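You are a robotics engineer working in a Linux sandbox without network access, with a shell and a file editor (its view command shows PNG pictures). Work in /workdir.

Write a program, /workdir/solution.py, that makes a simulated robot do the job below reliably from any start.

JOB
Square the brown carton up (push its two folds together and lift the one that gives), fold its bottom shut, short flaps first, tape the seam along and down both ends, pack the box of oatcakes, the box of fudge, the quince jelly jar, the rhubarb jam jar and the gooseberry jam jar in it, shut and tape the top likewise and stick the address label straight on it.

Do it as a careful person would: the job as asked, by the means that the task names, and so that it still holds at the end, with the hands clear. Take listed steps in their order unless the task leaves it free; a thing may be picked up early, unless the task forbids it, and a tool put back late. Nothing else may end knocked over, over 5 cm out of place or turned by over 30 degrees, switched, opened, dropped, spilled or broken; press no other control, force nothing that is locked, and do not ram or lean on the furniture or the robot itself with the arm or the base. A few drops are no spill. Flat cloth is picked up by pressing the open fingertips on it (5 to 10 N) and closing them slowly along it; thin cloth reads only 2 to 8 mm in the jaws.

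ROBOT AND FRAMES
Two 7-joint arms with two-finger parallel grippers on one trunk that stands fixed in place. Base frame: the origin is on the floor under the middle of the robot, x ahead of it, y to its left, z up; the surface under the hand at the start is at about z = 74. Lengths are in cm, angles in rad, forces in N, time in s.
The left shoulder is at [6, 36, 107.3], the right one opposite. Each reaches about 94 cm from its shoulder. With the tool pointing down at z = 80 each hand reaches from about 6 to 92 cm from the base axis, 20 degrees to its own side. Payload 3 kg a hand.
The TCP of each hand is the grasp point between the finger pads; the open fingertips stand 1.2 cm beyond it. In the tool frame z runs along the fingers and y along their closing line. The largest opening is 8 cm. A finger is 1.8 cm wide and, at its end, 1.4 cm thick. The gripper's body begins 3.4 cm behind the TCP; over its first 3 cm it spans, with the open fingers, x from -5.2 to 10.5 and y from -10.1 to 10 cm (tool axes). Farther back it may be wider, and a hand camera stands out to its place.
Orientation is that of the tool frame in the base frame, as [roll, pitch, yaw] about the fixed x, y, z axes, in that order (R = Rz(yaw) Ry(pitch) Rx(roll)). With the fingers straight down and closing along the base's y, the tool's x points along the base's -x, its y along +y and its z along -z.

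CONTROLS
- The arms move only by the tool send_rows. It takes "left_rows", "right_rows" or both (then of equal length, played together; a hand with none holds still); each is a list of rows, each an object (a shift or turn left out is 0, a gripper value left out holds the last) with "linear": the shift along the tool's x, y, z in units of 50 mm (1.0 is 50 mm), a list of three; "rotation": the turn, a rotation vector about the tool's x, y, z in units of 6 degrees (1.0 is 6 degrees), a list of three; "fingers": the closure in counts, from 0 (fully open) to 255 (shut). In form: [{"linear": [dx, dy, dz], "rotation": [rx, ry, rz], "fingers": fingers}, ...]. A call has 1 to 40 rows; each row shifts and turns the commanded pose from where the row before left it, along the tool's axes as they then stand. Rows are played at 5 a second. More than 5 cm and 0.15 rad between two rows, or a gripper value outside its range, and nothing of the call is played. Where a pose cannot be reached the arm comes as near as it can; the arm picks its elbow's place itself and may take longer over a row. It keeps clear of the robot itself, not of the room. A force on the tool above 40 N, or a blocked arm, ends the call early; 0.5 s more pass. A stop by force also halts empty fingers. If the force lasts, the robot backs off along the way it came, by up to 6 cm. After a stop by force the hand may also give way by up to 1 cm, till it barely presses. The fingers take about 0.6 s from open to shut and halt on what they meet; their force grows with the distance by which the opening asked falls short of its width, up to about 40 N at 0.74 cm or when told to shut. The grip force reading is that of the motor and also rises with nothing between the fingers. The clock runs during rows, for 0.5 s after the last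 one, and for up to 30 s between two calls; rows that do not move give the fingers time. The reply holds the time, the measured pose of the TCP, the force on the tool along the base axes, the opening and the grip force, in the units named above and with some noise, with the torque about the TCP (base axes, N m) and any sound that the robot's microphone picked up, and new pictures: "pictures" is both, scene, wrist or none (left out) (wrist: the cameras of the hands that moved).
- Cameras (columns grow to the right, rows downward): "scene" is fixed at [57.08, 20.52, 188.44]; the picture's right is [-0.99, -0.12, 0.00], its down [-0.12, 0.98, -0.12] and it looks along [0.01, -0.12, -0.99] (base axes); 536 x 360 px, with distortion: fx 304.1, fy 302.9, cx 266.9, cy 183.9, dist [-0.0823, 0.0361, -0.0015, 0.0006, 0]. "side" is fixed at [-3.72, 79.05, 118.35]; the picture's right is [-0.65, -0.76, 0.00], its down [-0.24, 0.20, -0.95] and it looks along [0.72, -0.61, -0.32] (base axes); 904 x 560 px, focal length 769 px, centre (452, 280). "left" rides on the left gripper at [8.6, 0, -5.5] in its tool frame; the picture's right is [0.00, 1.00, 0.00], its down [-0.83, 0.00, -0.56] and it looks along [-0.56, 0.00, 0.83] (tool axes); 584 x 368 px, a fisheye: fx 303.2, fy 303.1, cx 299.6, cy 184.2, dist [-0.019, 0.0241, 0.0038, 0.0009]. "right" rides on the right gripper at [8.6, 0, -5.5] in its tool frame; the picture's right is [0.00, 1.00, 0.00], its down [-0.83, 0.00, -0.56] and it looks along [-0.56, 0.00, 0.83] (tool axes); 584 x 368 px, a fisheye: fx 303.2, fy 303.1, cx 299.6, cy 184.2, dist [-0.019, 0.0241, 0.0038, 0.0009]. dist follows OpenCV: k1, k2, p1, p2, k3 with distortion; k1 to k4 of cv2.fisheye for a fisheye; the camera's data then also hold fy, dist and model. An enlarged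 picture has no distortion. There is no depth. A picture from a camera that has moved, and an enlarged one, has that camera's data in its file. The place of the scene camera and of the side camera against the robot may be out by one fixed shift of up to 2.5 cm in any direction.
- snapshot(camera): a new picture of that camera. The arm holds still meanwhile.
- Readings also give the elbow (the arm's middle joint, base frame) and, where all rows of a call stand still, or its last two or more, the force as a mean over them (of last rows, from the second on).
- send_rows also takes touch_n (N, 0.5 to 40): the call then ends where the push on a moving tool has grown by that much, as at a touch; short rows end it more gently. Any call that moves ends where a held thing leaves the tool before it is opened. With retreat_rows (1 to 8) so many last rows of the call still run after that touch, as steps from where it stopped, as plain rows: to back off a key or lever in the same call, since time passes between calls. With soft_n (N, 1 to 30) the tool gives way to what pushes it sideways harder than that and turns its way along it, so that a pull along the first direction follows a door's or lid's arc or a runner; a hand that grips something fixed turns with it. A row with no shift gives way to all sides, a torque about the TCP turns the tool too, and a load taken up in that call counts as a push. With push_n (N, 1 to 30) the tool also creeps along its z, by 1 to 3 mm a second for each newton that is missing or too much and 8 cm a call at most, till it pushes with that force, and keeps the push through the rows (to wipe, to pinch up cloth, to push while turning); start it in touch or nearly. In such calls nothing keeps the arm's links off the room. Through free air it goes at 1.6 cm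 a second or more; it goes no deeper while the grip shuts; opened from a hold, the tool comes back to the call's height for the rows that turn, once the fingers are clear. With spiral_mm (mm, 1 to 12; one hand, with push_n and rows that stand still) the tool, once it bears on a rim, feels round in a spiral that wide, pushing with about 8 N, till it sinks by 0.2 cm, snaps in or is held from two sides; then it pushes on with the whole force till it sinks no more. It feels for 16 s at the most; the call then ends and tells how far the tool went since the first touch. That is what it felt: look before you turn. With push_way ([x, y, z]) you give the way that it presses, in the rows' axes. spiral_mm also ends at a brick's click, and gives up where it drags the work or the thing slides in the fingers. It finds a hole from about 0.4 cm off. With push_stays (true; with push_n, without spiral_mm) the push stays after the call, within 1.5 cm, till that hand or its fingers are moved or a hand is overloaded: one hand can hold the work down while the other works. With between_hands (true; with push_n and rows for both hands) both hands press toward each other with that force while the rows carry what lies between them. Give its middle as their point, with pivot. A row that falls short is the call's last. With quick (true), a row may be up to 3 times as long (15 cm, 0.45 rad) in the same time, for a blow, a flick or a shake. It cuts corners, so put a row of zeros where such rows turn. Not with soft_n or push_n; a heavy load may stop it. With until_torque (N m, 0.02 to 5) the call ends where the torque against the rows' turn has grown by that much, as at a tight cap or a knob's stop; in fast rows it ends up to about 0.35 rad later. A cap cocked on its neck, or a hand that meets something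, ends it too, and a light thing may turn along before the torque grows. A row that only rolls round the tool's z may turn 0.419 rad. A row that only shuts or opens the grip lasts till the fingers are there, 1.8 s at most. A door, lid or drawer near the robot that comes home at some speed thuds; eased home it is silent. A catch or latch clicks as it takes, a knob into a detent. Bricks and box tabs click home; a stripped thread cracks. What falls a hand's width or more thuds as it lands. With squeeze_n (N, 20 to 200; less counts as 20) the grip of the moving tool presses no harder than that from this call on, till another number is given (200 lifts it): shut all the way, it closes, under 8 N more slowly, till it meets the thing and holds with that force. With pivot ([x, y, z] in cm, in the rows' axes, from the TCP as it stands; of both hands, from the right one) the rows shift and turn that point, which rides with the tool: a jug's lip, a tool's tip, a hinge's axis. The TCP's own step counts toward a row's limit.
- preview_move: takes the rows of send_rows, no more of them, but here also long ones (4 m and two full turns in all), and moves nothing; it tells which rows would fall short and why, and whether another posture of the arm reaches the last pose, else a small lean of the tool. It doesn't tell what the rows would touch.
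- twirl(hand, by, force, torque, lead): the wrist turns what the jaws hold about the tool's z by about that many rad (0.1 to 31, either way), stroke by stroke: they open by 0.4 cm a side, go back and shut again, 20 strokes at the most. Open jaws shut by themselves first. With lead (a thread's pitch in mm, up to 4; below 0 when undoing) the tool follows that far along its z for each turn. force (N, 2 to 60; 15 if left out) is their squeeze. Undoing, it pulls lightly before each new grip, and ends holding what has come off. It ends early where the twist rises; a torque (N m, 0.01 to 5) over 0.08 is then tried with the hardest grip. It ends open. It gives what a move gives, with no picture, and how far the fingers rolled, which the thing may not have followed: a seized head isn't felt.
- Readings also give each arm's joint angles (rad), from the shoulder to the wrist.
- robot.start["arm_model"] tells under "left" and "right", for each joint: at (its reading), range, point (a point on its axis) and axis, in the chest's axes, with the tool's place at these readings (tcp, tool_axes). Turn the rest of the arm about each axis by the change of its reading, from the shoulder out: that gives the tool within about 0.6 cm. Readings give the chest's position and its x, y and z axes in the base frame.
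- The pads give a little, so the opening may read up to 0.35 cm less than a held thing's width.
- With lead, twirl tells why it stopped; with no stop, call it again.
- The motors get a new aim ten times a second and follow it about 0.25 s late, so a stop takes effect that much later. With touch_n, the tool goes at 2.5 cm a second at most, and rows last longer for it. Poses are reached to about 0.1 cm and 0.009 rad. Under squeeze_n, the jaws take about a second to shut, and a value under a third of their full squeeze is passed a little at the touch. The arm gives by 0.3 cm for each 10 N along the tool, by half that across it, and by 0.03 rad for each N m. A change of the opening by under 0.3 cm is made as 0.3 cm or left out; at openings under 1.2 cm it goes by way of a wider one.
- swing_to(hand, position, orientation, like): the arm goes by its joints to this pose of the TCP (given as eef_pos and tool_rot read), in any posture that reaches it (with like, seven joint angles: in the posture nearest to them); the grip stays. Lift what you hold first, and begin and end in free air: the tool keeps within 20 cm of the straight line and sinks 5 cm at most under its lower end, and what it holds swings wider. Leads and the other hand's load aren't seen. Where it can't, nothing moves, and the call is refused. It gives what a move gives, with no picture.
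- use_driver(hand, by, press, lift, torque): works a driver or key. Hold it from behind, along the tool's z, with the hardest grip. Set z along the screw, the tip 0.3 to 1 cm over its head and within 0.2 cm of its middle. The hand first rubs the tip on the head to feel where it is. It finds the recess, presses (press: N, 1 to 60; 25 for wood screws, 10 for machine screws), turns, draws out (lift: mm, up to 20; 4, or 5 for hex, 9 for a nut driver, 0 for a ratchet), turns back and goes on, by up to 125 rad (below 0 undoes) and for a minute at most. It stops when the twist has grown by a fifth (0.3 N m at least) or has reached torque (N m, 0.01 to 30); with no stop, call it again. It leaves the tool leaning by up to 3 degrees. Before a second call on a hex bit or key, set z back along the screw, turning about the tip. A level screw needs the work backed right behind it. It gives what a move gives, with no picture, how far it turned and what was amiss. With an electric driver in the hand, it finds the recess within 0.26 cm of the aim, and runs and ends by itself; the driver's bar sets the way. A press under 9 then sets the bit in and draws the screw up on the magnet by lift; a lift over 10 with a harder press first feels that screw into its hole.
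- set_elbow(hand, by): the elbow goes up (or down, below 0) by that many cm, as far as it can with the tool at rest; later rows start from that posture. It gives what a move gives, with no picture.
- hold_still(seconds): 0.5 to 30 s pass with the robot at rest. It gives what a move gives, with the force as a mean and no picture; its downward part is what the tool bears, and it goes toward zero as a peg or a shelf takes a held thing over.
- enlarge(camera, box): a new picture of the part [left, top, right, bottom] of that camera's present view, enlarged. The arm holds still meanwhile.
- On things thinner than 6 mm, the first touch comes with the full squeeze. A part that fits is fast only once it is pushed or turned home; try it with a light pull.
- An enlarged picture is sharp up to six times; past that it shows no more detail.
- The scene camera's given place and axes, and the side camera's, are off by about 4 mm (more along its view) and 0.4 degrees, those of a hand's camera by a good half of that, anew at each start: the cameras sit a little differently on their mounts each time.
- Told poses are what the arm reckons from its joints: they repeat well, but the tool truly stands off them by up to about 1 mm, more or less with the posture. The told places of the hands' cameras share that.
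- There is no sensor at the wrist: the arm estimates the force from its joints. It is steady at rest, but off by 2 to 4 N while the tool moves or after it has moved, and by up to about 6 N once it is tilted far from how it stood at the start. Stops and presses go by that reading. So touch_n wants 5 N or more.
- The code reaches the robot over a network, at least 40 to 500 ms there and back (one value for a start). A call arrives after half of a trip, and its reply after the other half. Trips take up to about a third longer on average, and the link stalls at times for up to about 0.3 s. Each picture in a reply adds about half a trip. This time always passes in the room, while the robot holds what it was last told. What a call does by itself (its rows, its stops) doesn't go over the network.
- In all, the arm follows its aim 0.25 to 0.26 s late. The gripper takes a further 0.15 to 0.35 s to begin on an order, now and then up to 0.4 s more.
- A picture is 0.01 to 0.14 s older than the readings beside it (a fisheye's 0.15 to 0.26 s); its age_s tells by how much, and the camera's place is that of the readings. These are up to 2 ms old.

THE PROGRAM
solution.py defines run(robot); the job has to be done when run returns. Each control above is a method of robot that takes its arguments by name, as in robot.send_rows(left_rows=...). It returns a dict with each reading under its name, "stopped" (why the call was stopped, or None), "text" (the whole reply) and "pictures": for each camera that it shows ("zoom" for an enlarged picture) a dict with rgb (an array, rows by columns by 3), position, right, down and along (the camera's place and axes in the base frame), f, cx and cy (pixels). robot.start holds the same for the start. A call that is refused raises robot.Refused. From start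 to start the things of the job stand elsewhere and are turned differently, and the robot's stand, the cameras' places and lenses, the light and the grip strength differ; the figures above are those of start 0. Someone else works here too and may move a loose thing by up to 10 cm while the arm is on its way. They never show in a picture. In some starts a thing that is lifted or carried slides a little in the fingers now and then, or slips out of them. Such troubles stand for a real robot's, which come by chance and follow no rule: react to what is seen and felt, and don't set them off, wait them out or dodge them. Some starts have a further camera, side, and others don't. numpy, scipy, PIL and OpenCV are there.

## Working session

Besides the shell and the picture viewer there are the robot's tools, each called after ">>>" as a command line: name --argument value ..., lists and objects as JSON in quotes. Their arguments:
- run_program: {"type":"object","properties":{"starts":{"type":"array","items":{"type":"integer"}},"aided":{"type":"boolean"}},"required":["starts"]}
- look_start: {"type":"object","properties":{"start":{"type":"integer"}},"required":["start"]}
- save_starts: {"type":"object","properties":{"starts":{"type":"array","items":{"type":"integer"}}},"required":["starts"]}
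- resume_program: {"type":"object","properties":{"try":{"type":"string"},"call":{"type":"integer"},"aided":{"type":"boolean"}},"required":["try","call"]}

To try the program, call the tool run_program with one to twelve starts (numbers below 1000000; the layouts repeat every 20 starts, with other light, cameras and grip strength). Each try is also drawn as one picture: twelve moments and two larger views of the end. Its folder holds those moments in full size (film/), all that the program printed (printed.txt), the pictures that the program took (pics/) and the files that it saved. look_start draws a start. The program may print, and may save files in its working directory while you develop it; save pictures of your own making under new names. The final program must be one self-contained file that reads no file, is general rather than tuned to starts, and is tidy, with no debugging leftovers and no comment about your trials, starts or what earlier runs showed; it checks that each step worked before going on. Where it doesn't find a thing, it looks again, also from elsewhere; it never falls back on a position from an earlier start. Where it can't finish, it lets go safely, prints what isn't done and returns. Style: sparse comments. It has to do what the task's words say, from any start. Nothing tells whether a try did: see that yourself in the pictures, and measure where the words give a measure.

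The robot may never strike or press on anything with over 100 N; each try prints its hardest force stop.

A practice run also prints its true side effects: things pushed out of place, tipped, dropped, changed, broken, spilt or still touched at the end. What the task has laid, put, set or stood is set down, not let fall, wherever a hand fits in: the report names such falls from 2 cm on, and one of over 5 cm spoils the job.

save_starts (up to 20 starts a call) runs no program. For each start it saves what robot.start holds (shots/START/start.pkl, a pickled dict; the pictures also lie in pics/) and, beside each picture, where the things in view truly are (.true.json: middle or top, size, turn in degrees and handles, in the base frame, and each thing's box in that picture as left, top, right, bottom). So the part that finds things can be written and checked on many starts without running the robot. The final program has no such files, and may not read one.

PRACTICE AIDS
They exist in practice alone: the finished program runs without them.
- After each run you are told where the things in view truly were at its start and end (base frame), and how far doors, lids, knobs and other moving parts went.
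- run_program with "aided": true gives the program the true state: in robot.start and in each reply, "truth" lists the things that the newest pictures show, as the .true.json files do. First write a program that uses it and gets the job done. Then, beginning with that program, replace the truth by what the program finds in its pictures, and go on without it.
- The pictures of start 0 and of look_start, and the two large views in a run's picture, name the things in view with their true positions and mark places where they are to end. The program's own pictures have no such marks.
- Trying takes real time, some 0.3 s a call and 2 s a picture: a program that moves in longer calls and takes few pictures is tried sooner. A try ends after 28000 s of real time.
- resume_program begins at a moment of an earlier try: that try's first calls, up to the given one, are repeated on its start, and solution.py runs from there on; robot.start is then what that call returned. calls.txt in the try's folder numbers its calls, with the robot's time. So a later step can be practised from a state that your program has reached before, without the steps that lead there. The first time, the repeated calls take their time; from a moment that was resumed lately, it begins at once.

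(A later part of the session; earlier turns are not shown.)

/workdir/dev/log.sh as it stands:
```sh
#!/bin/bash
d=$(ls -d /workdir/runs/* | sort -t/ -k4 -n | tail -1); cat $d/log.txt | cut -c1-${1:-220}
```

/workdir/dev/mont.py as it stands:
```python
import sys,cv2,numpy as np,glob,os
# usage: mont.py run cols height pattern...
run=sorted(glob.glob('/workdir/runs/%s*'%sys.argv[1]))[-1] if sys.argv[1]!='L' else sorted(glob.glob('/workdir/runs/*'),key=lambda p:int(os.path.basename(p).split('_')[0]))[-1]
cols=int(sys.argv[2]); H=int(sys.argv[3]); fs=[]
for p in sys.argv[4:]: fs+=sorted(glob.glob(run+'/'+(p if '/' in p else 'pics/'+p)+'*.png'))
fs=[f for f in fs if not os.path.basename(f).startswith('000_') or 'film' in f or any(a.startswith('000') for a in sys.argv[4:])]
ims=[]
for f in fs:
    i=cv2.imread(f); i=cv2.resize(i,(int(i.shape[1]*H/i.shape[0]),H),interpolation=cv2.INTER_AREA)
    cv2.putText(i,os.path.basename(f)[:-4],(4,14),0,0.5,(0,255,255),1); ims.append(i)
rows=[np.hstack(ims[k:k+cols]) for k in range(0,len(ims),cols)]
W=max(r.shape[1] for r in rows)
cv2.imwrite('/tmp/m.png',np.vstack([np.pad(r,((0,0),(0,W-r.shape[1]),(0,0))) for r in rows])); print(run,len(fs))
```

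```bash
cd /workdir && dev/log.sh 180; python3 dev/mont.py L 4 280 '4[3-9]*zoom'
```

```text
take_label:474 t=604 R[ 55.1 -48.5 104.7] F[-1  0  0] w4.8 | [49.6, 8.5, 79.0] 0.0/90 bt=90 ft=90 lt=90 rt=90
take_label:475 t=608 R[ 48.5 -48.2  82.2] F[0 0 0] w3.6 j7:0.10 q3=-1.2
take_label:476 t=609 R[ 51.2 -48.2  82.2] F[-1 -2 -3] w3.6 q3=-1.2
take_label:477 t=611 R[ 51.4 -48.3  84.8] F[ 1 -1 -4] w0.0 q3=-1.3
take_label:478 t=612
take_label:479 t=615 R[ 54.8 -48.3  96.7] F[-1 -1 -1] w0.0 q3=-1.7
take_label:480 t=616 R[ 57.1 -48.4 104.8] F[-2 -2 -2] w0.0 q3=-1.8
   label ([57.4, -48.4, 99.5], -92.0, 86, [93.8, 105.2])
stick_label:490 t=621 R[ 50.8  -1.6 106.2] F[1 0 0] w0.0
stick_label:491 t=622 R[50.8 -1.7 96.1] F[ 0 -3 -1] w0.0
stick_label:492 t=627 R[45.6 -1.7 87.4] F[-1 -2  1] w0.0
stick_label:493 t=629 R[45.6 -1.7 86.6] F[-1 -1  0] w0.0 stopped in row 5 (right hand): the force on the tool changed by as much as was asked; the commanded pose now lies on the ro
   label ([50.4, -1.6, 85.4], -90.0, 0, [84.0, 86.9])
stick_label:495 t=631 R[45.6 -1.7 86.6] F[-1 -1  0] w1.2
   label ([50.2, -1.6, 85.2], -90.0, 1, [84.0, 86.5])
stick_label:497 t=633 R[43.1 -1.8 86.9] F[ 1 -1 -3] w1.2 | [49.6, 8.4, 79.0] 0.0/90 bt=90 ft=90 lt=90 rt=90
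   label ([49.6, -1.8, 84.0], -90.0, 0, [84.0, 84.1])
stick_label:499 t=634 R[40.1 -1.7 94.9] F[ 2 -1 -2] w1.2
   label ([49.6, -1.8, 84.0], -90.0, 0, [84.0, 84.1])
stick_label:502 t=637 R[ 49.9  -1.7 106. ] F[-1 -3 -2] w1.2
stick_label:503 t=638 R[50.  -1.7 88.2] F[ 0 -1  0] w0.0
stick_label:506 t=641
stick_label:506 t=644 R[49.9 -4.2 88.3] F[ 0 -1 -5] w0.0
stick_label:506 t=647 R[49.9  0.7 88.3] F[-2 -1 -2] w0.0
   label ([49.6, -1.8, 84.0], -90.0, 0, [84.0, 84.1])
stick_label:506 t=650 R[49.9 -1.8 88.2] F[-2  1 -3] w3.6
stick_label:506 t=652 R[49.9 -4.1 88.3] F[ 0  0 -3] w3.6
stick_label:506 t=656 R[49.8  0.7 88.3] F[-1 -2 -3] w3.6
   label ([49.6, -1.8, 84.0], -90.0, 0, [84.0, 84.1])
stick_label:506 t=658 R[49.8 -1.7 88.3] F[-1 -1 -4] w7.6
stick_label:506 t=661 R[49.9 -4.1 88.3] F[ 1  0 -3] w7.6
stick_label:506 t=664 R[49.9  0.7 88.3] F[ 0 -1 -4] w7.6
   label ([49.6, -1.8, 84.0], -90.0, 0, [84.0, 84.1])
stick_label:508 t=666 R[ 49.8   0.8 103.3] F[-1  0 -1] w7.6
ready:248 t=667 R[ 49.9   0.8 105.9] F[-1 -2 -2] w7.6
ready:250 t=669 R[ 49.9 -12.7 112. ] F[-1  1 -1] w7.6
   label ([49.6, -1.8, 84.0], -90.0, 0, [84.0, 84.1])
/workdir/runs/053_start10 8
```

View /tmp/m.png

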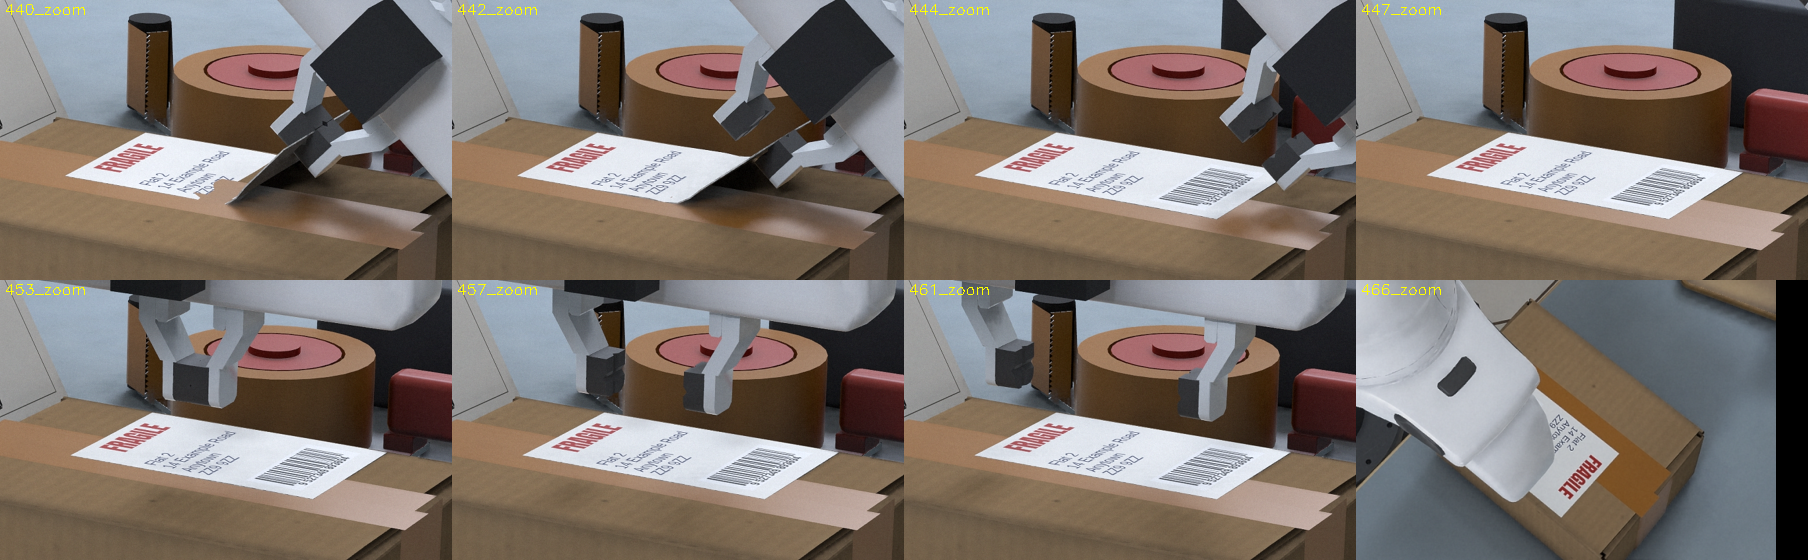

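```bash
cd /workdir; ls; ls src dev runs | head -120
```

```text
dev
pics
runs
shots
solution.py
src
start0
dev:
__pycache__
build.py
harness.py
kin.py
lib.py
log.sh
mont.py
truths.py

runs:
002_start0
003_start0
004_start16
005_start10
006_start16
007_start10
008_start10
009_start10
010_start16
011_start16
012_start10
013_start10
014_start10
015_start10
016_start10
017_start10
018_start10
019_start10
020_start10
021_start10
022_start10
023_start0
024_start10
025_start10
026_start10
027_start10
028_start10
029_start10
030_start10
031_start10
032_start10
033_start10
034_start10
035_start10
036_start10
037_start10
038_start10
039_start10
040_start10
041_start10
042_start10
043_start10
044_start10
045_start10
046_start10
047_start10
047_start14
047_start15
047_start3
048_start10
048_start15
049_start10
050_start10
051_start10
052_start10
053_start10

src:
core.py
job.py
```

```bash
cd /workdir; cat src/core.py; echo ------------; cat src/job.py
```

```text
"""Erect, tape, pack, close and label a carton with two arms. Lengths in cm, angles in degrees."""
import math

import cv2
import numpy as np
from scipy.spatial.transform import Rotation

X, Y, Z = np.eye(3)
SIDE = {"left": 1, "right": -1}
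TABLE = 74.0
OPEN, SHUT = 8.0, 0.0


class Trouble(Exception):
    """A step did not work."""


def vec(*values):
    return np.array(values, float)


def unit(v):
    return np.asarray(v, float) / np.linalg.norm(v)


def sin(angle):
    return math.sin(math.radians(angle))


def cos(angle):
    return math.cos(math.radians(angle))


def way(heading):
    return vec(cos(heading), sin(heading), 0)


def wrap(angle, period=360):
    return (angle + period / 2) % period - period / 2


def rot(axis, angle):
    return Rotation.from_rotvec(unit(axis) * math.radians(angle)).as_matrix()


def rotvec(matrix):
    return Rotation.from_matrix(matrix).as_rotvec()


def frame(z, x):
    z = unit(z)
    x = unit(x - z * (x @ z))
    return np.column_stack([x, np.cross(z, x), z])


def leaning(out, tilt=0.0):
    """Tool axes: fingers down, camera towards `out`, the wrist leaning that way by `tilt`."""
    return frame(-Z * cos(tilt) - out * sin(tilt), out * cos(tilt) - Z * sin(tilt))


def placed(point, axes, spot, opening=None):
    """The pose that puts `spot` (tool frame) at `point`."""
    return point - axes @ spot, axes, opening


class Chain:
    """Kinematics of one arm, used to choose postures that are far from the joint limits."""

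    def __init__(self, model, chest):
        self.rest = vec(*model["at"])
        self.low, self.high = np.array(model["range"]).T
        self.points = np.array(model["point"]) + chest
        self.axes = np.array([unit(a) for a in model["axis"]])
        self.tcp = vec(*model["tcp"]) + chest
        u, _, v = np.linalg.svd(np.array(model["tool_axes"]).T)
        self.tool = u @ v
        self.skew = [np.cross(np.eye(3), a) for a in self.axes]

    def forward(self, q):
        turn, shift = np.eye(3), np.zeros(3)
        points, axes = np.empty((7, 3)), np.empty((7, 3))
        for i, (angle, k) in enumerate(zip(q - self.rest, self.skew)):
            points[i], axes[i] = turn @ self.points[i] + shift, turn @ self.axes[i]
            turn = turn @ (np.eye(3) + math.sin(angle) * k + (1 - math.cos(angle)) * k @ k)
            shift = points[i] - turn @ self.points[i]
        return turn @ self.tcp + shift, turn @ self.tool, points, axes

    def solve(self, position, axes, q):
        middle, half = (self.low + self.high) / 2, (self.high - self.low) / 2
        for i in range(60):
            p, r, points, joints = self.forward(q)
            miss = np.r_[(position - p) / 30, rotvec(axes @ r.T)]
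            jacobian = np.r_[np.cross(joints, p - points).T / 30, joints.T]
            inverse = jacobian.T @ np.linalg.inv(jacobian @ jacobian.T + 1e-3 * np.eye(6))
            change = inverse @ miss
            if i < 48:
                strain = ((q - middle) / half) ** 5
                strain[2] += 0.15 * q[2]
                change -= 0.5 * (np.eye(7) - inverse @ jacobian) @ strain
            q = np.clip(q + change * min(1, 0.4 / (np.abs(change).max() + 1e-9)), self.low, self.high)
        return 100 * np.abs(miss).max() + (((q - middle) / half) ** 6).sum() / 6 + 0.075 * q[2] ** 2, q

    def posture(self, position, axes):
        """Elbow-up joint angles for a pose."""
        wrist = position - 21 * axes[:, 2] - self.points[0]
        azimuth = math.atan2(wrist[1], wrist[0]) * np.sign(self.axes[0][2])
        seeds = [vec(azimuth, 0.2, 0, 2.2, j5, 1.0, j7) for j5, j7 in ((0, 0.5), (0, -2), (1.5, -1), (-1.5, -1))]
        return min((self.solve(position, axes, q) for q in seeds), key=lambda found: found[0])[1]


class Arms:
    """The robot's controls in terms of poses: (position, tool axes, opening or None)."""

    def __init__(self, robot, models):
        self.robot = robot
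        self.state = robot.start
        self.sounds = []
        self.chains = {h: Chain(models[h], vec(*robot.start["chest position"])) for h in SIDE}
        self.aim = {h: self.pose(h) for h in SIDE}

    def pose(self, hand):
        axes = Rotation.from_euler("xyz", self.state[hand + "_tool_rot"]).as_matrix()
        return vec(*self.state[hand + "_eef_pos"]), axes

    def force(self, hand):
        return vec(*self.state[hand + "_ft_force"])

    def width(self, hand):
        return self.state[hand + "_width"]

    def note(self, reply):
        self.state = reply
        self.sounds += [line for line in reply["text"].splitlines() if "heard" in line]
        return reply

    def rows(self, paths, step, turn):
        rows, trail = {h: [] for h in paths}, {h: [self.aim[h]] for h in paths}
        for poses in zip(*paths.values()):
            count = 1
            for hand, (position, axes, _) in zip(paths, poses):
                p, r = trail[hand][-1]
                need = max(np.linalg.norm(position - p) / step, np.linalg.norm(rotvec(r.T @ axes)) / turn)
                count = max(count, math.ceil(need - 1e-6))
            for hand, (position, axes, opening) in zip(paths, poses):
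                p, r = trail[hand][-1]
                shift, twist = (position - p) / count, rotvec(r.T @ axes) / count
                for _ in range(count):
                    row = {"linear": list(r.T @ shift / 5), "rotation": list(twist / math.radians(6))}
                    if opening is not None:
                        row["fingers"] = int(round(255 * (1 - min(max(opening, 0), OPEN) / OPEN)))
                    p, r = p + shift, r @ Rotation.from_rotvec(twist).as_matrix()
                    rows[hand].append(row)
                    trail[hand].append((p, r))
        return rows, trail

    def move(self, paths, step=4.0, turn=0.14, **options):
        """Go straight through the poses given for each hand. True if a touch ended the move."""
        rows, trail = self.rows(paths, step, turn)
        total = len(next(iter(rows.values())))
        for first in range(0, total, 40):
            reply = self.note(self.robot.send_rows(**{h + "_rows": rows[h][first:first + 40] for h in rows}, **options))
            if reply["stopped"]:
                for hand in paths:
                    self.aim[hand] = self.pose(hand)
                if "touch_n" in options and "passed its limit" not in reply["stopped"]:
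                    return True
                raise Trouble(reply["stopped"])
            for hand in paths:
                self.aim[hand] = trail[hand][min(first + 40, total)]
                (p, r), (aimed, axes) = self.pose(hand), self.aim[hand]
                if np.linalg.norm(p - aimed) > 2.2 or np.linalg.norm(rotvec(r.T @ axes)) > 0.15:
                    self.aim[hand] = p, r
                    raise Trouble(f"the {hand} hand did not get where it was sent")
        return False

    def go(self, hand, *poses, **options):
        return self.move({hand: poses}, **options)

    def shifted(self, hand, shift, opening=None):
        return self.aim[hand][0] + shift, self.aim[hand][1], opening

    def grip(self, hand, opening, **options):
        self.go(hand, *[self.shifted(hand, 0, opening)] * 2, **options)
        return self.width(hand)

    def swing(self, hand, pose):
        """A move through free air that also resets the arm's posture; by rows where the arm finds no such way."""
        position, axes = pose[:2]
        target = {"position": list(position), "orientation": list(Rotation.from_matrix(axes).as_euler("xyz")),
                  "like": list(self.chains[hand].posture(position, axes))}
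        for share in (0.25, 0.35, 0.5, 1):
            try:
                reply = self.note(self.robot.swing_to(hand=hand, **target))
            except self.robot.Refused:
                p, r = self.aim[hand]
                turn = Rotation.from_rotvec(rotvec(r.T @ axes) * share).as_matrix()
                self.go(hand, (p + (position - p) * share, r @ turn, None))
                continue
            self.aim[hand] = self.pose(hand)
            if reply["stopped"]:
                raise Trouble(reply["stopped"])
            return
------------
# Points of the hand, in the tool frame.
TIP = vec(0, 0, 1.2)
BLOCK = vec(-5.25, 0, -4.6)
FINGER = 0.9

# Height of the long flaps' hinges when the carton stands bottom up, and upright.
BOTTOM_UP, UPRIGHT = 90.7, 83.8

# The tape gun's grip and roller, in its own frame on the table.
GUN_GRIP = vec(-4.0, -1.6, 4.25)
GUN_ROLLER = vec(14.15, -5.1, 2.9)

ITEMS = {"box of oatcakes": (4.0, 6.0), "box of fudge": (4.0, 5.5), "quince jelly jar": (4.1, 6.2),
         "rhubarb jam jar": (4.1, 6.2), "gooseberry jam jar": (4.1, 6.2)}


class Job:
    def __init__(self, robot, models):
        self.arms = Arms(robot, models)
        self.centre, self.heading = np.zeros(3), 0.0

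    # The carton's frame: x along the seam away from the robot, y to the left, z as in the base.

    @property
    def along(self):
        return way(self.heading)

    @property
    def left(self):
        return way(self.heading + 90)

    def at(self, x, y, z):
        return self.centre + self.along * x + self.left * y + Z * z

    def out(self, hand):
        return self.left * SIDE[hand]

    def ready_pose(self, hand, height=112.0):
        return self.at(0, 14 * SIDE[hand], height), leaning(self.out(hand), 5), None

    def ready(self, *hands):
        """Rise, and take up a fresh posture beside the carton."""
        arms = self.arms
        arms.move({h: [arms.shifted(h, Z * max(0, 106 - arms.aim[h][0][2]))] for h in hands})
        for hand in hands:
            arms.swing(hand, self.ready_pose(hand))

    def both(self, pose, values, **options):
        return self.arms.move({h: [pose(h, *np.atleast_1d(v)) for v in values] for h in SIDE}, **options)

    # Flaps. An angle is 0 when the flap stands in line with its wall and 90 when it is shut.

    @staticmethod
    def flap_axes(out, angle):
        """Directions from the hinge to the free edge, and out of the flap's outer face."""
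        return Z * cos(angle) - out * sin(angle), out * cos(angle) + Z * sin(angle)

    def edge_press(self, hinge, out, angle, tilt, depth, axes=None, opening=4.2):
        """The rubber ends of the fingers bear on the free edge, which keeps the light carton from sliding."""
        up, face = self.flap_axes(out, angle)
        axes = leaning(out, tilt) if axes is None else axes
        half = FINGER if opening else 1.4
        lateral = out * cos(tilt) - Z * sin(tilt)
        if angle + tilt <= 90:
            return placed(hinge + up * (7 - depth) + face * 0.35 - lateral * 0.17, axes, TIP, opening)
        return placed(hinge + up * (7.17 - depth - half) + face * 0.35 - lateral * half, axes, TIP, opening)

    def face_push(self, hinge, out, angle, tilt):
        up, face = self.flap_axes(out, angle)
        return placed(hinge + up * 5.6 + face * (0.35 + FINGER * abs(cos(angle + tilt))), leaning(out, tilt), TIP, 4.2)

    def crease_short_flaps(self, level):
        arms = self.arms
        axes = leaning(self.left)
        for end in (-1, 1):
            out = self.along * end
            hinge = self.at(10 * end, 2, level - 0.35)

            def press(angle, depth):
                return self.edge_press(hinge, out, angle, 0, depth, axes, SHUT)
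            arms.go("left", press(0, -4), press(0, -1))
            arms.go("left", *[press(a, np.interp(a, [20, 60], [0.35, 0.1])) for a in (0, 4, 8, 14, 20, 28, 36, 45, 55, 65, 78, 90, 98, 106)], step=0.6)
            arms.go("left", *[press(a, 0) for a in (95, 80, 65, 50, 35)], (self.at(5 * end, 2, level + 12), axes, None), step=1.5)

    def fold_long_flaps(self, level, splayed):
        """Ends with the left hand on the seam's near end, one finger on each long flap."""
        arms = self.arms
        axes = leaning(self.left)

        def fold(hand, angles):
            hinge, out = self.at(-4 * SIDE[hand], 7 * SIDE[hand], level), self.out(hand)
            if splayed:
                return [self.face_push(hinge, out, a, np.interp(a, [-60, 20], [35, 45])) for a in angles]
            return [self.edge_press(hinge, out, a, np.interp(a, [0, 37], [23, 45]), 0.45) for a in angles]

        def begin(hand, last):
            out = self.out(hand)
            if splayed:
                first = fold(hand, [-85])[0]
                arms.go(hand, (first[0] + out * 4 + Z * 10, *first[1:]), (first[0] + out * 3.5, *first[1:]))
                arms.go(hand, *fold(hand, np.linspace(-85, last, 14)), step=1.0)
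            else:
                first = fold(hand, [0])[0]
                arms.go(hand, (first[0] + Z * 5, *first[1:]), (first[0] + Z * 1.4, *first[1:]))
                arms.go(hand, *fold(hand, [0, 5, 10, 15, 20, 28, 35, last]), step=0.6)

        def pin(x, y, height, heading, tilt=45):
            return self.pin(self.at(x, y, level + 0.35 + height), heading, tilt, 4.2)

        arms.go("left", (self.at(0, 3.7, level + 12), axes, OPEN), (self.at(0, 3.7, level + 7), axes, OPEN))
        arms.go("left", (self.at(0, 3.7, level + 1.1), axes, OPEN), step=1.5)
        begin("right", 41)
        arms.go("left", (self.at(0, 3.9, level + 5), axes, OPEN), (self.at(0, 4.2, level + 9.5), axes, OPEN),
                (self.at(0, 10, level + 13), axes, 4.2), step=2)
        arms.go("right", *fold("right", [48, 55, 65, 75, 85]), pin(4, -1.7, -0.5, -90), step=0.8)
        begin("left", 52)
        arms.go("left", *fold("left", [65, 75, 82]), pin(-4, 2.3, 0.6, 90), pin(-4, 2.3, 0.6, 90, 20), step=0.8)
        arms.go("left", pin(-4.8, 0.5, 0.6, 130, 15), pin(-4.8, 0.5, -0.3, 130, 15), step=0.4, turn=0.09)
        arms.go("right", pin(4, -3, 2, -90), pin(4, -12, 12, -90), step=2)

    def pin(self, point, heading, tilt, opening):
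        """The lower edges of the slanted fingertips at `point`."""
        return placed(point, leaning(way(self.heading + heading), tilt), TIP + X * FINGER, opening)

    # Tape.

    def take_gun(self):
        arms = self.arms
        place, heading = self.see_gun()
        grip, axes = place + rot(Z, heading) @ GUN_GRIP, leaning(-way(heading))
        arms.swing("right", (grip + Z * 28, axes))
        arms.go("right", (grip + Z * 5, axes, 4.8))
        arms.go("right", (grip, axes, 4.8), step=1.0, touch_n=10)
        arms.grip("right", SHUT)
        self.gun_home = grip, axes
        arms.go("right", arms.shifted("right", Z * 30), step=3)

    def return_gun(self):
        arms = self.arms
        grip, axes = self.gun_home
        arms.swing("right", (grip + Z * 30, axes))
        arms.go("right", (grip + Z * 2, axes, None))
        arms.go("right", (grip - Z * 0.5, axes, None), step=0.4, touch_n=6)
        arms.grip("right", 4.8)
        arms.go("right", arms.shifted("right", Z * 26))

    def tape(self, level):
        arms = self.arms
        roller = leaning(-X).T @ (GUN_ROLLER - GUN_GRIP)

        def gun(x, z, lean, y=0):
            return placed(self.at(x, y, level + 0.35 + z), rot(self.left, -lean) @ frame(self.left, Z), roller)

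        def steady(height):
            return self.pin(self.at(4, 5.5, level + 0.35 + height), 90, 45, OPEN)
        arms.swing("right", gun(10, 94 - level, 10, -14))
        arms.go("right", gun(13.5, 94 - level, 10, -4), gun(13.5, 1, 10), gun(13, -4.5, 10))
        arms.go("right", gun(10.7, -4.5, 10), gun(10.7, 0, 10), gun(10.5, 0.5, 10), gun(10, 0.8, 10), gun(4.5, 0.8, 10), step=0.5)
        arms.go("left", arms.shifted("left", Z * 4), self.pin(self.at(-5, 12, level + 8), 90, 15, OPEN),
                self.pin(self.at(0, 20, level + 10), 90, 45, OPEN))
        arms.go("right", gun(0, 0.8, 12), gun(-5, 0.8, 22), gun(-9, 0.8, 38), step=0.8)
        arms.go("left", steady(4), steady(1))
        arms.go("left", steady(-0.6), step=0.4)
        arms.go("right", gun(-10.5, 0.8, 50), gun(-12.4, 0.6, 58), gun(-12.4, -1.3, 60), step=0.5)
        arms.go("right", gun(-11, -1.3, 60), gun(-11, -4.5, 60), step=0.4)
        arms.go("right", *[gun(-11.1, -4.5, lean) for lean in (55, 50, 46, 43, 40)], step=0.5)
        arms.go("right", gun(-14, -4.5, 40), gun(-14, 4, 30), step=2)
        arms.go("left", steady(5), (steady(14)[0] + self.left * 12, *steady(0)[1:]))
        arms.go("right", gun(-4, 94 - level, 20, -6), gun(8, 94 - level, 10, -16))

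    # Turning over.

    def lay_down(self):
        """Squeeze the carton between the hands' bodies and turn its opening towards the robot."""
        def squeeze(hand, pitch, gap, height):
            point = self.at(0, 0, height) + rot(self.left, pitch + 45) @ (Z * 1.5 - self.along * 3)
            axes = rot(self.left, pitch) @ leaning(self.out(hand), 25)
            return placed(point + self.out(hand) * (7.35 + gap), axes, BLOCK, SHUT)
        self.both(squeeze, [(-20, 5, 104), (-45, 3, 96), (-45, 2, 85.9)])
        self.both(squeeze, [(-45, -0.9, 85.9)], step=0.5)
        self.both(squeeze, [(-45, -0.9, 91.5)], step=1.5)
        self.both(squeeze, [(p, -0.9, 91.5) for p in np.linspace(-45, 45, 13)[1:]])
        self.both(squeeze, [(45, -0.9, 85.5)], step=1.5)
        self.both(squeeze, [(45, -0.9, 84.25), (45, 0.5, 84.25)], step=0.5)
        self.both(squeeze, [(45, 3, 84.25), (45, 4, 96), (10, 6, 108)])

    def stand_upright(self, centre):
        arms = self.arms

        def hold(middle, pitch, back=0, opening=None):
            turn = rot(self.left, pitch)
            return middle + turn @ (-self.along * (10.2 + back) - self.left * 7.17), turn @ frame(self.along, Z), opening
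        middle = self.at(0, 0, 84.35)
        arms.swing("right", hold(middle + Z * 20, 20, 5))
        arms.go("right", hold(middle + Z * 10, 0, 5, 4.2), hold(middle, 0, 5, 4.2))
        arms.go("right", hold(middle, 0, 0, 4.2), step=1.5)
        arms.grip("right", SHUT)
        arms.go("right", hold(middle + Z * 5, 0), step=1.5)
        arms.go("right", *[hold(middle + Z * 5, p) for p in np.linspace(0, 90, 13)[1:]], hold(centre + Z * 81, 90), step=2)
        arms.go("right", hold(centre + Z * 78.9, 90), step=0.5)
        arms.grip("right", 4.2)
        arms.go("right", arms.shifted("right", Z * 8))
        self.centre = centre

    # Packing.

    def splay(self):
        """Bend both long flaps out at once, so that their forces cancel."""
        def push(hand, angle, clear=0, rise=0):
            up, face = self.flap_axes(self.out(hand), angle)
            point = self.at(0, 7 * SIDE[hand], UPRIGHT + rise) + up * 5.2 - face * (clear + FINGER * abs(cos(angle + 15)))
            return placed(point, leaning(self.out(hand), 15), TIP, SHUT)
        self.both(push, [(0, 1.2, 6), (0, 1.2, 0)])
        self.both(push, range(0, -136, -15), step=1.0)
        self.both(push, [(-110, 0, 0), (-85, 0, 0), (-60, 0, 0), (-50, 0, 6)], step=2)

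    def put_in(self, name, x, y, heading, pitch=0.0, offset=0.0):
        """Carry an item by its top; the camera ends up towards `heading` of the carton's frame."""
        arms = self.arms
        width, height = ITEMS[name]
        place, turned = self.see_item(name)
        final = self.heading + heading
        middle = min(max(final, 80), 170)
        first = final if turned is None else middle + wrap(turned - middle, 180)

        def hand(point, towards, opening=None):
            return placed(point + way(towards) * offset, leaning(way(towards), pitch), TIP, opening)
        grip = place * vec(1, 1, 0) + Z * (74.4 + height - 2.0)
        arms.swing("left", hand(grip * vec(1, 1, 0) + Z * 100, first))
        arms.go("left", hand(grip + Z * 3.5, first, width + 2), hand(grip, first), step=2.5)
        arms.grip("left", SHUT, squeeze_n=20)
        high = 99 - grip[2]
        turns = np.linspace(first, final, 5)
        path = [grip + Z * high + (self.at(x, y, 99) - grip - Z * high) * t for t in np.linspace(0, 1, 5)]
        arms.go("left", *[hand(p, t) for p, t in zip(path, turns)], step=3, turn=0.14)
        arms.go("left", hand(self.at(x, y, 83), final), step=2.5)
        arms.go("left", hand(self.at(x, y, 79.5 + 0.035 * abs(pitch)), final), step=0.8)
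        arms.grip("left", width + 0.5)
        arms.go("left", hand(self.at(x, y, 82), final), step=1.5)
        if turned is not None:
            arms.go("left", hand(self.at(x, 2.8, 82), final))
            arms.grip("left", 1.3, squeeze_n=200)
            arms.go("left", hand(self.at(x, 2.9, 79.5), final), step=1.0)
            arms.go("left", *[hand(self.at(x, min(2.9, 4.25 - w / 2), 79.5), final, w) for w in np.linspace(1.7, 5.7, 11)], step=0.5)
            arms.go("left", hand(self.at(x, 1.6, 79.5), final, 4), hand(self.at(x, 1.6, 82), final), step=1.5)
        arms.go("left", arms.shifted("left", Z * 16))

    def pack(self):
        self.put_in("box of oatcakes", -4.4, -2.0, 0, 0, 0.4)
        self.put_in("box of fudge", 5.2, -2.0, 180, 0, 1.2)
        self.put_in("quince jelly jar", 5.3, 1.8, 180, 10)
        self.put_in("rhubarb jam jar", 0, 1.8, 180, -8)
        self.put_in("gooseberry jam jar", -5.3, 1.8, 0, 10)

    # The label. It bends at two lines, a third of its length apart.

    @staticmethod
    def pinch(point, along, pitch, opening=None):
        """Fingers slanting down along `along`, one above the other, their tips at `point`."""
        left = np.cross(Z, along)
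        return placed(point, rot(left, pitch - 90) @ leaning(-left), TIP, opening)

    def take_label(self):
        arms = self.arms
        place, heading = self.see_label()
        along = way(heading)

        def hand(x, z, opening=None, pitch=57):
            return self.pinch(place + along * x + Z * z, along, pitch, opening)
        arms.swing("right", hand(0, 22, pitch=85))
        arms.go("right", hand(-6, 5, 3.6), hand(-6, -0.3, 3.6))
        arms.go("right", hand(-3.4, -0.3, 3.6), step=0.7)
        arms.go("right", *[hand(-3.4 + 0.2 * t, -0.3 + 2.5 * t, 3.6 * (1 - t)) for t in np.linspace(0, 1, 9)[1:]])
        arms.grip("right", SHUT)
        arms.go("right", hand(-3, 6), hand(0, 14, pitch=70), step=1.2)
        arms.go("right", hand(2, 22, pitch=85))

    def stick_label(self):
        arms = self.arms
        top = UPRIGHT + 0.35

        def hand(angle, pitch, back=0, opening=None):
            bend = self.at(5.7 - 7.65 * cos(angle), -3, top + 7.65 * sin(angle))
            return self.pinch(bend + (Z * sin(pitch) - self.along * cos(pitch)) * (2.3 + back), self.along, pitch, opening)
        high = hand(68, 57)
        arms.swing("right", (high[0] + Z * 12, hand(68, 70)[1]))
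        arms.go("right", (high[0] + Z * 2, *high[1:]))
        arms.go("right", *[hand(a, np.interp(a, [5, 68], [48, 57])) for a in np.linspace(68, 5, 10)], step=0.6)
        arms.go("right", hand(-4, 48), step=0.3, touch_n=7)
        self.probe()
        arms.go("right", *[arms.shifted("right", 0, 1.2)] * 3)
        self.probe()
        arms.go("right", arms.shifted("right", -self.along * 2.5 + Z * 0.3), step=0.4)
        self.probe()
        arms.go("right", arms.shifted("right", Z * 8 - self.along * 3))
        self.probe()
        axes = leaning(-self.left)
        arms.swing("right", (self.at(0, -3, 106), axes))
        arms.go("right", placed(self.at(0, -3, top + 3), axes, TIP, SHUT))
        for opening in (SHUT, 3.6, 7.6):
            for y in (-3, -5.4, -0.6):
                arms.go("right", *[placed(self.at(0, y, top + z), axes, TIP, opening) for z in (3, 3, 1, 0.3, -0.35, -0.35, 1, 3)], step=1.5)
            self.probe()
        arms.go("right", arms.shifted("right", Z * 15))
```

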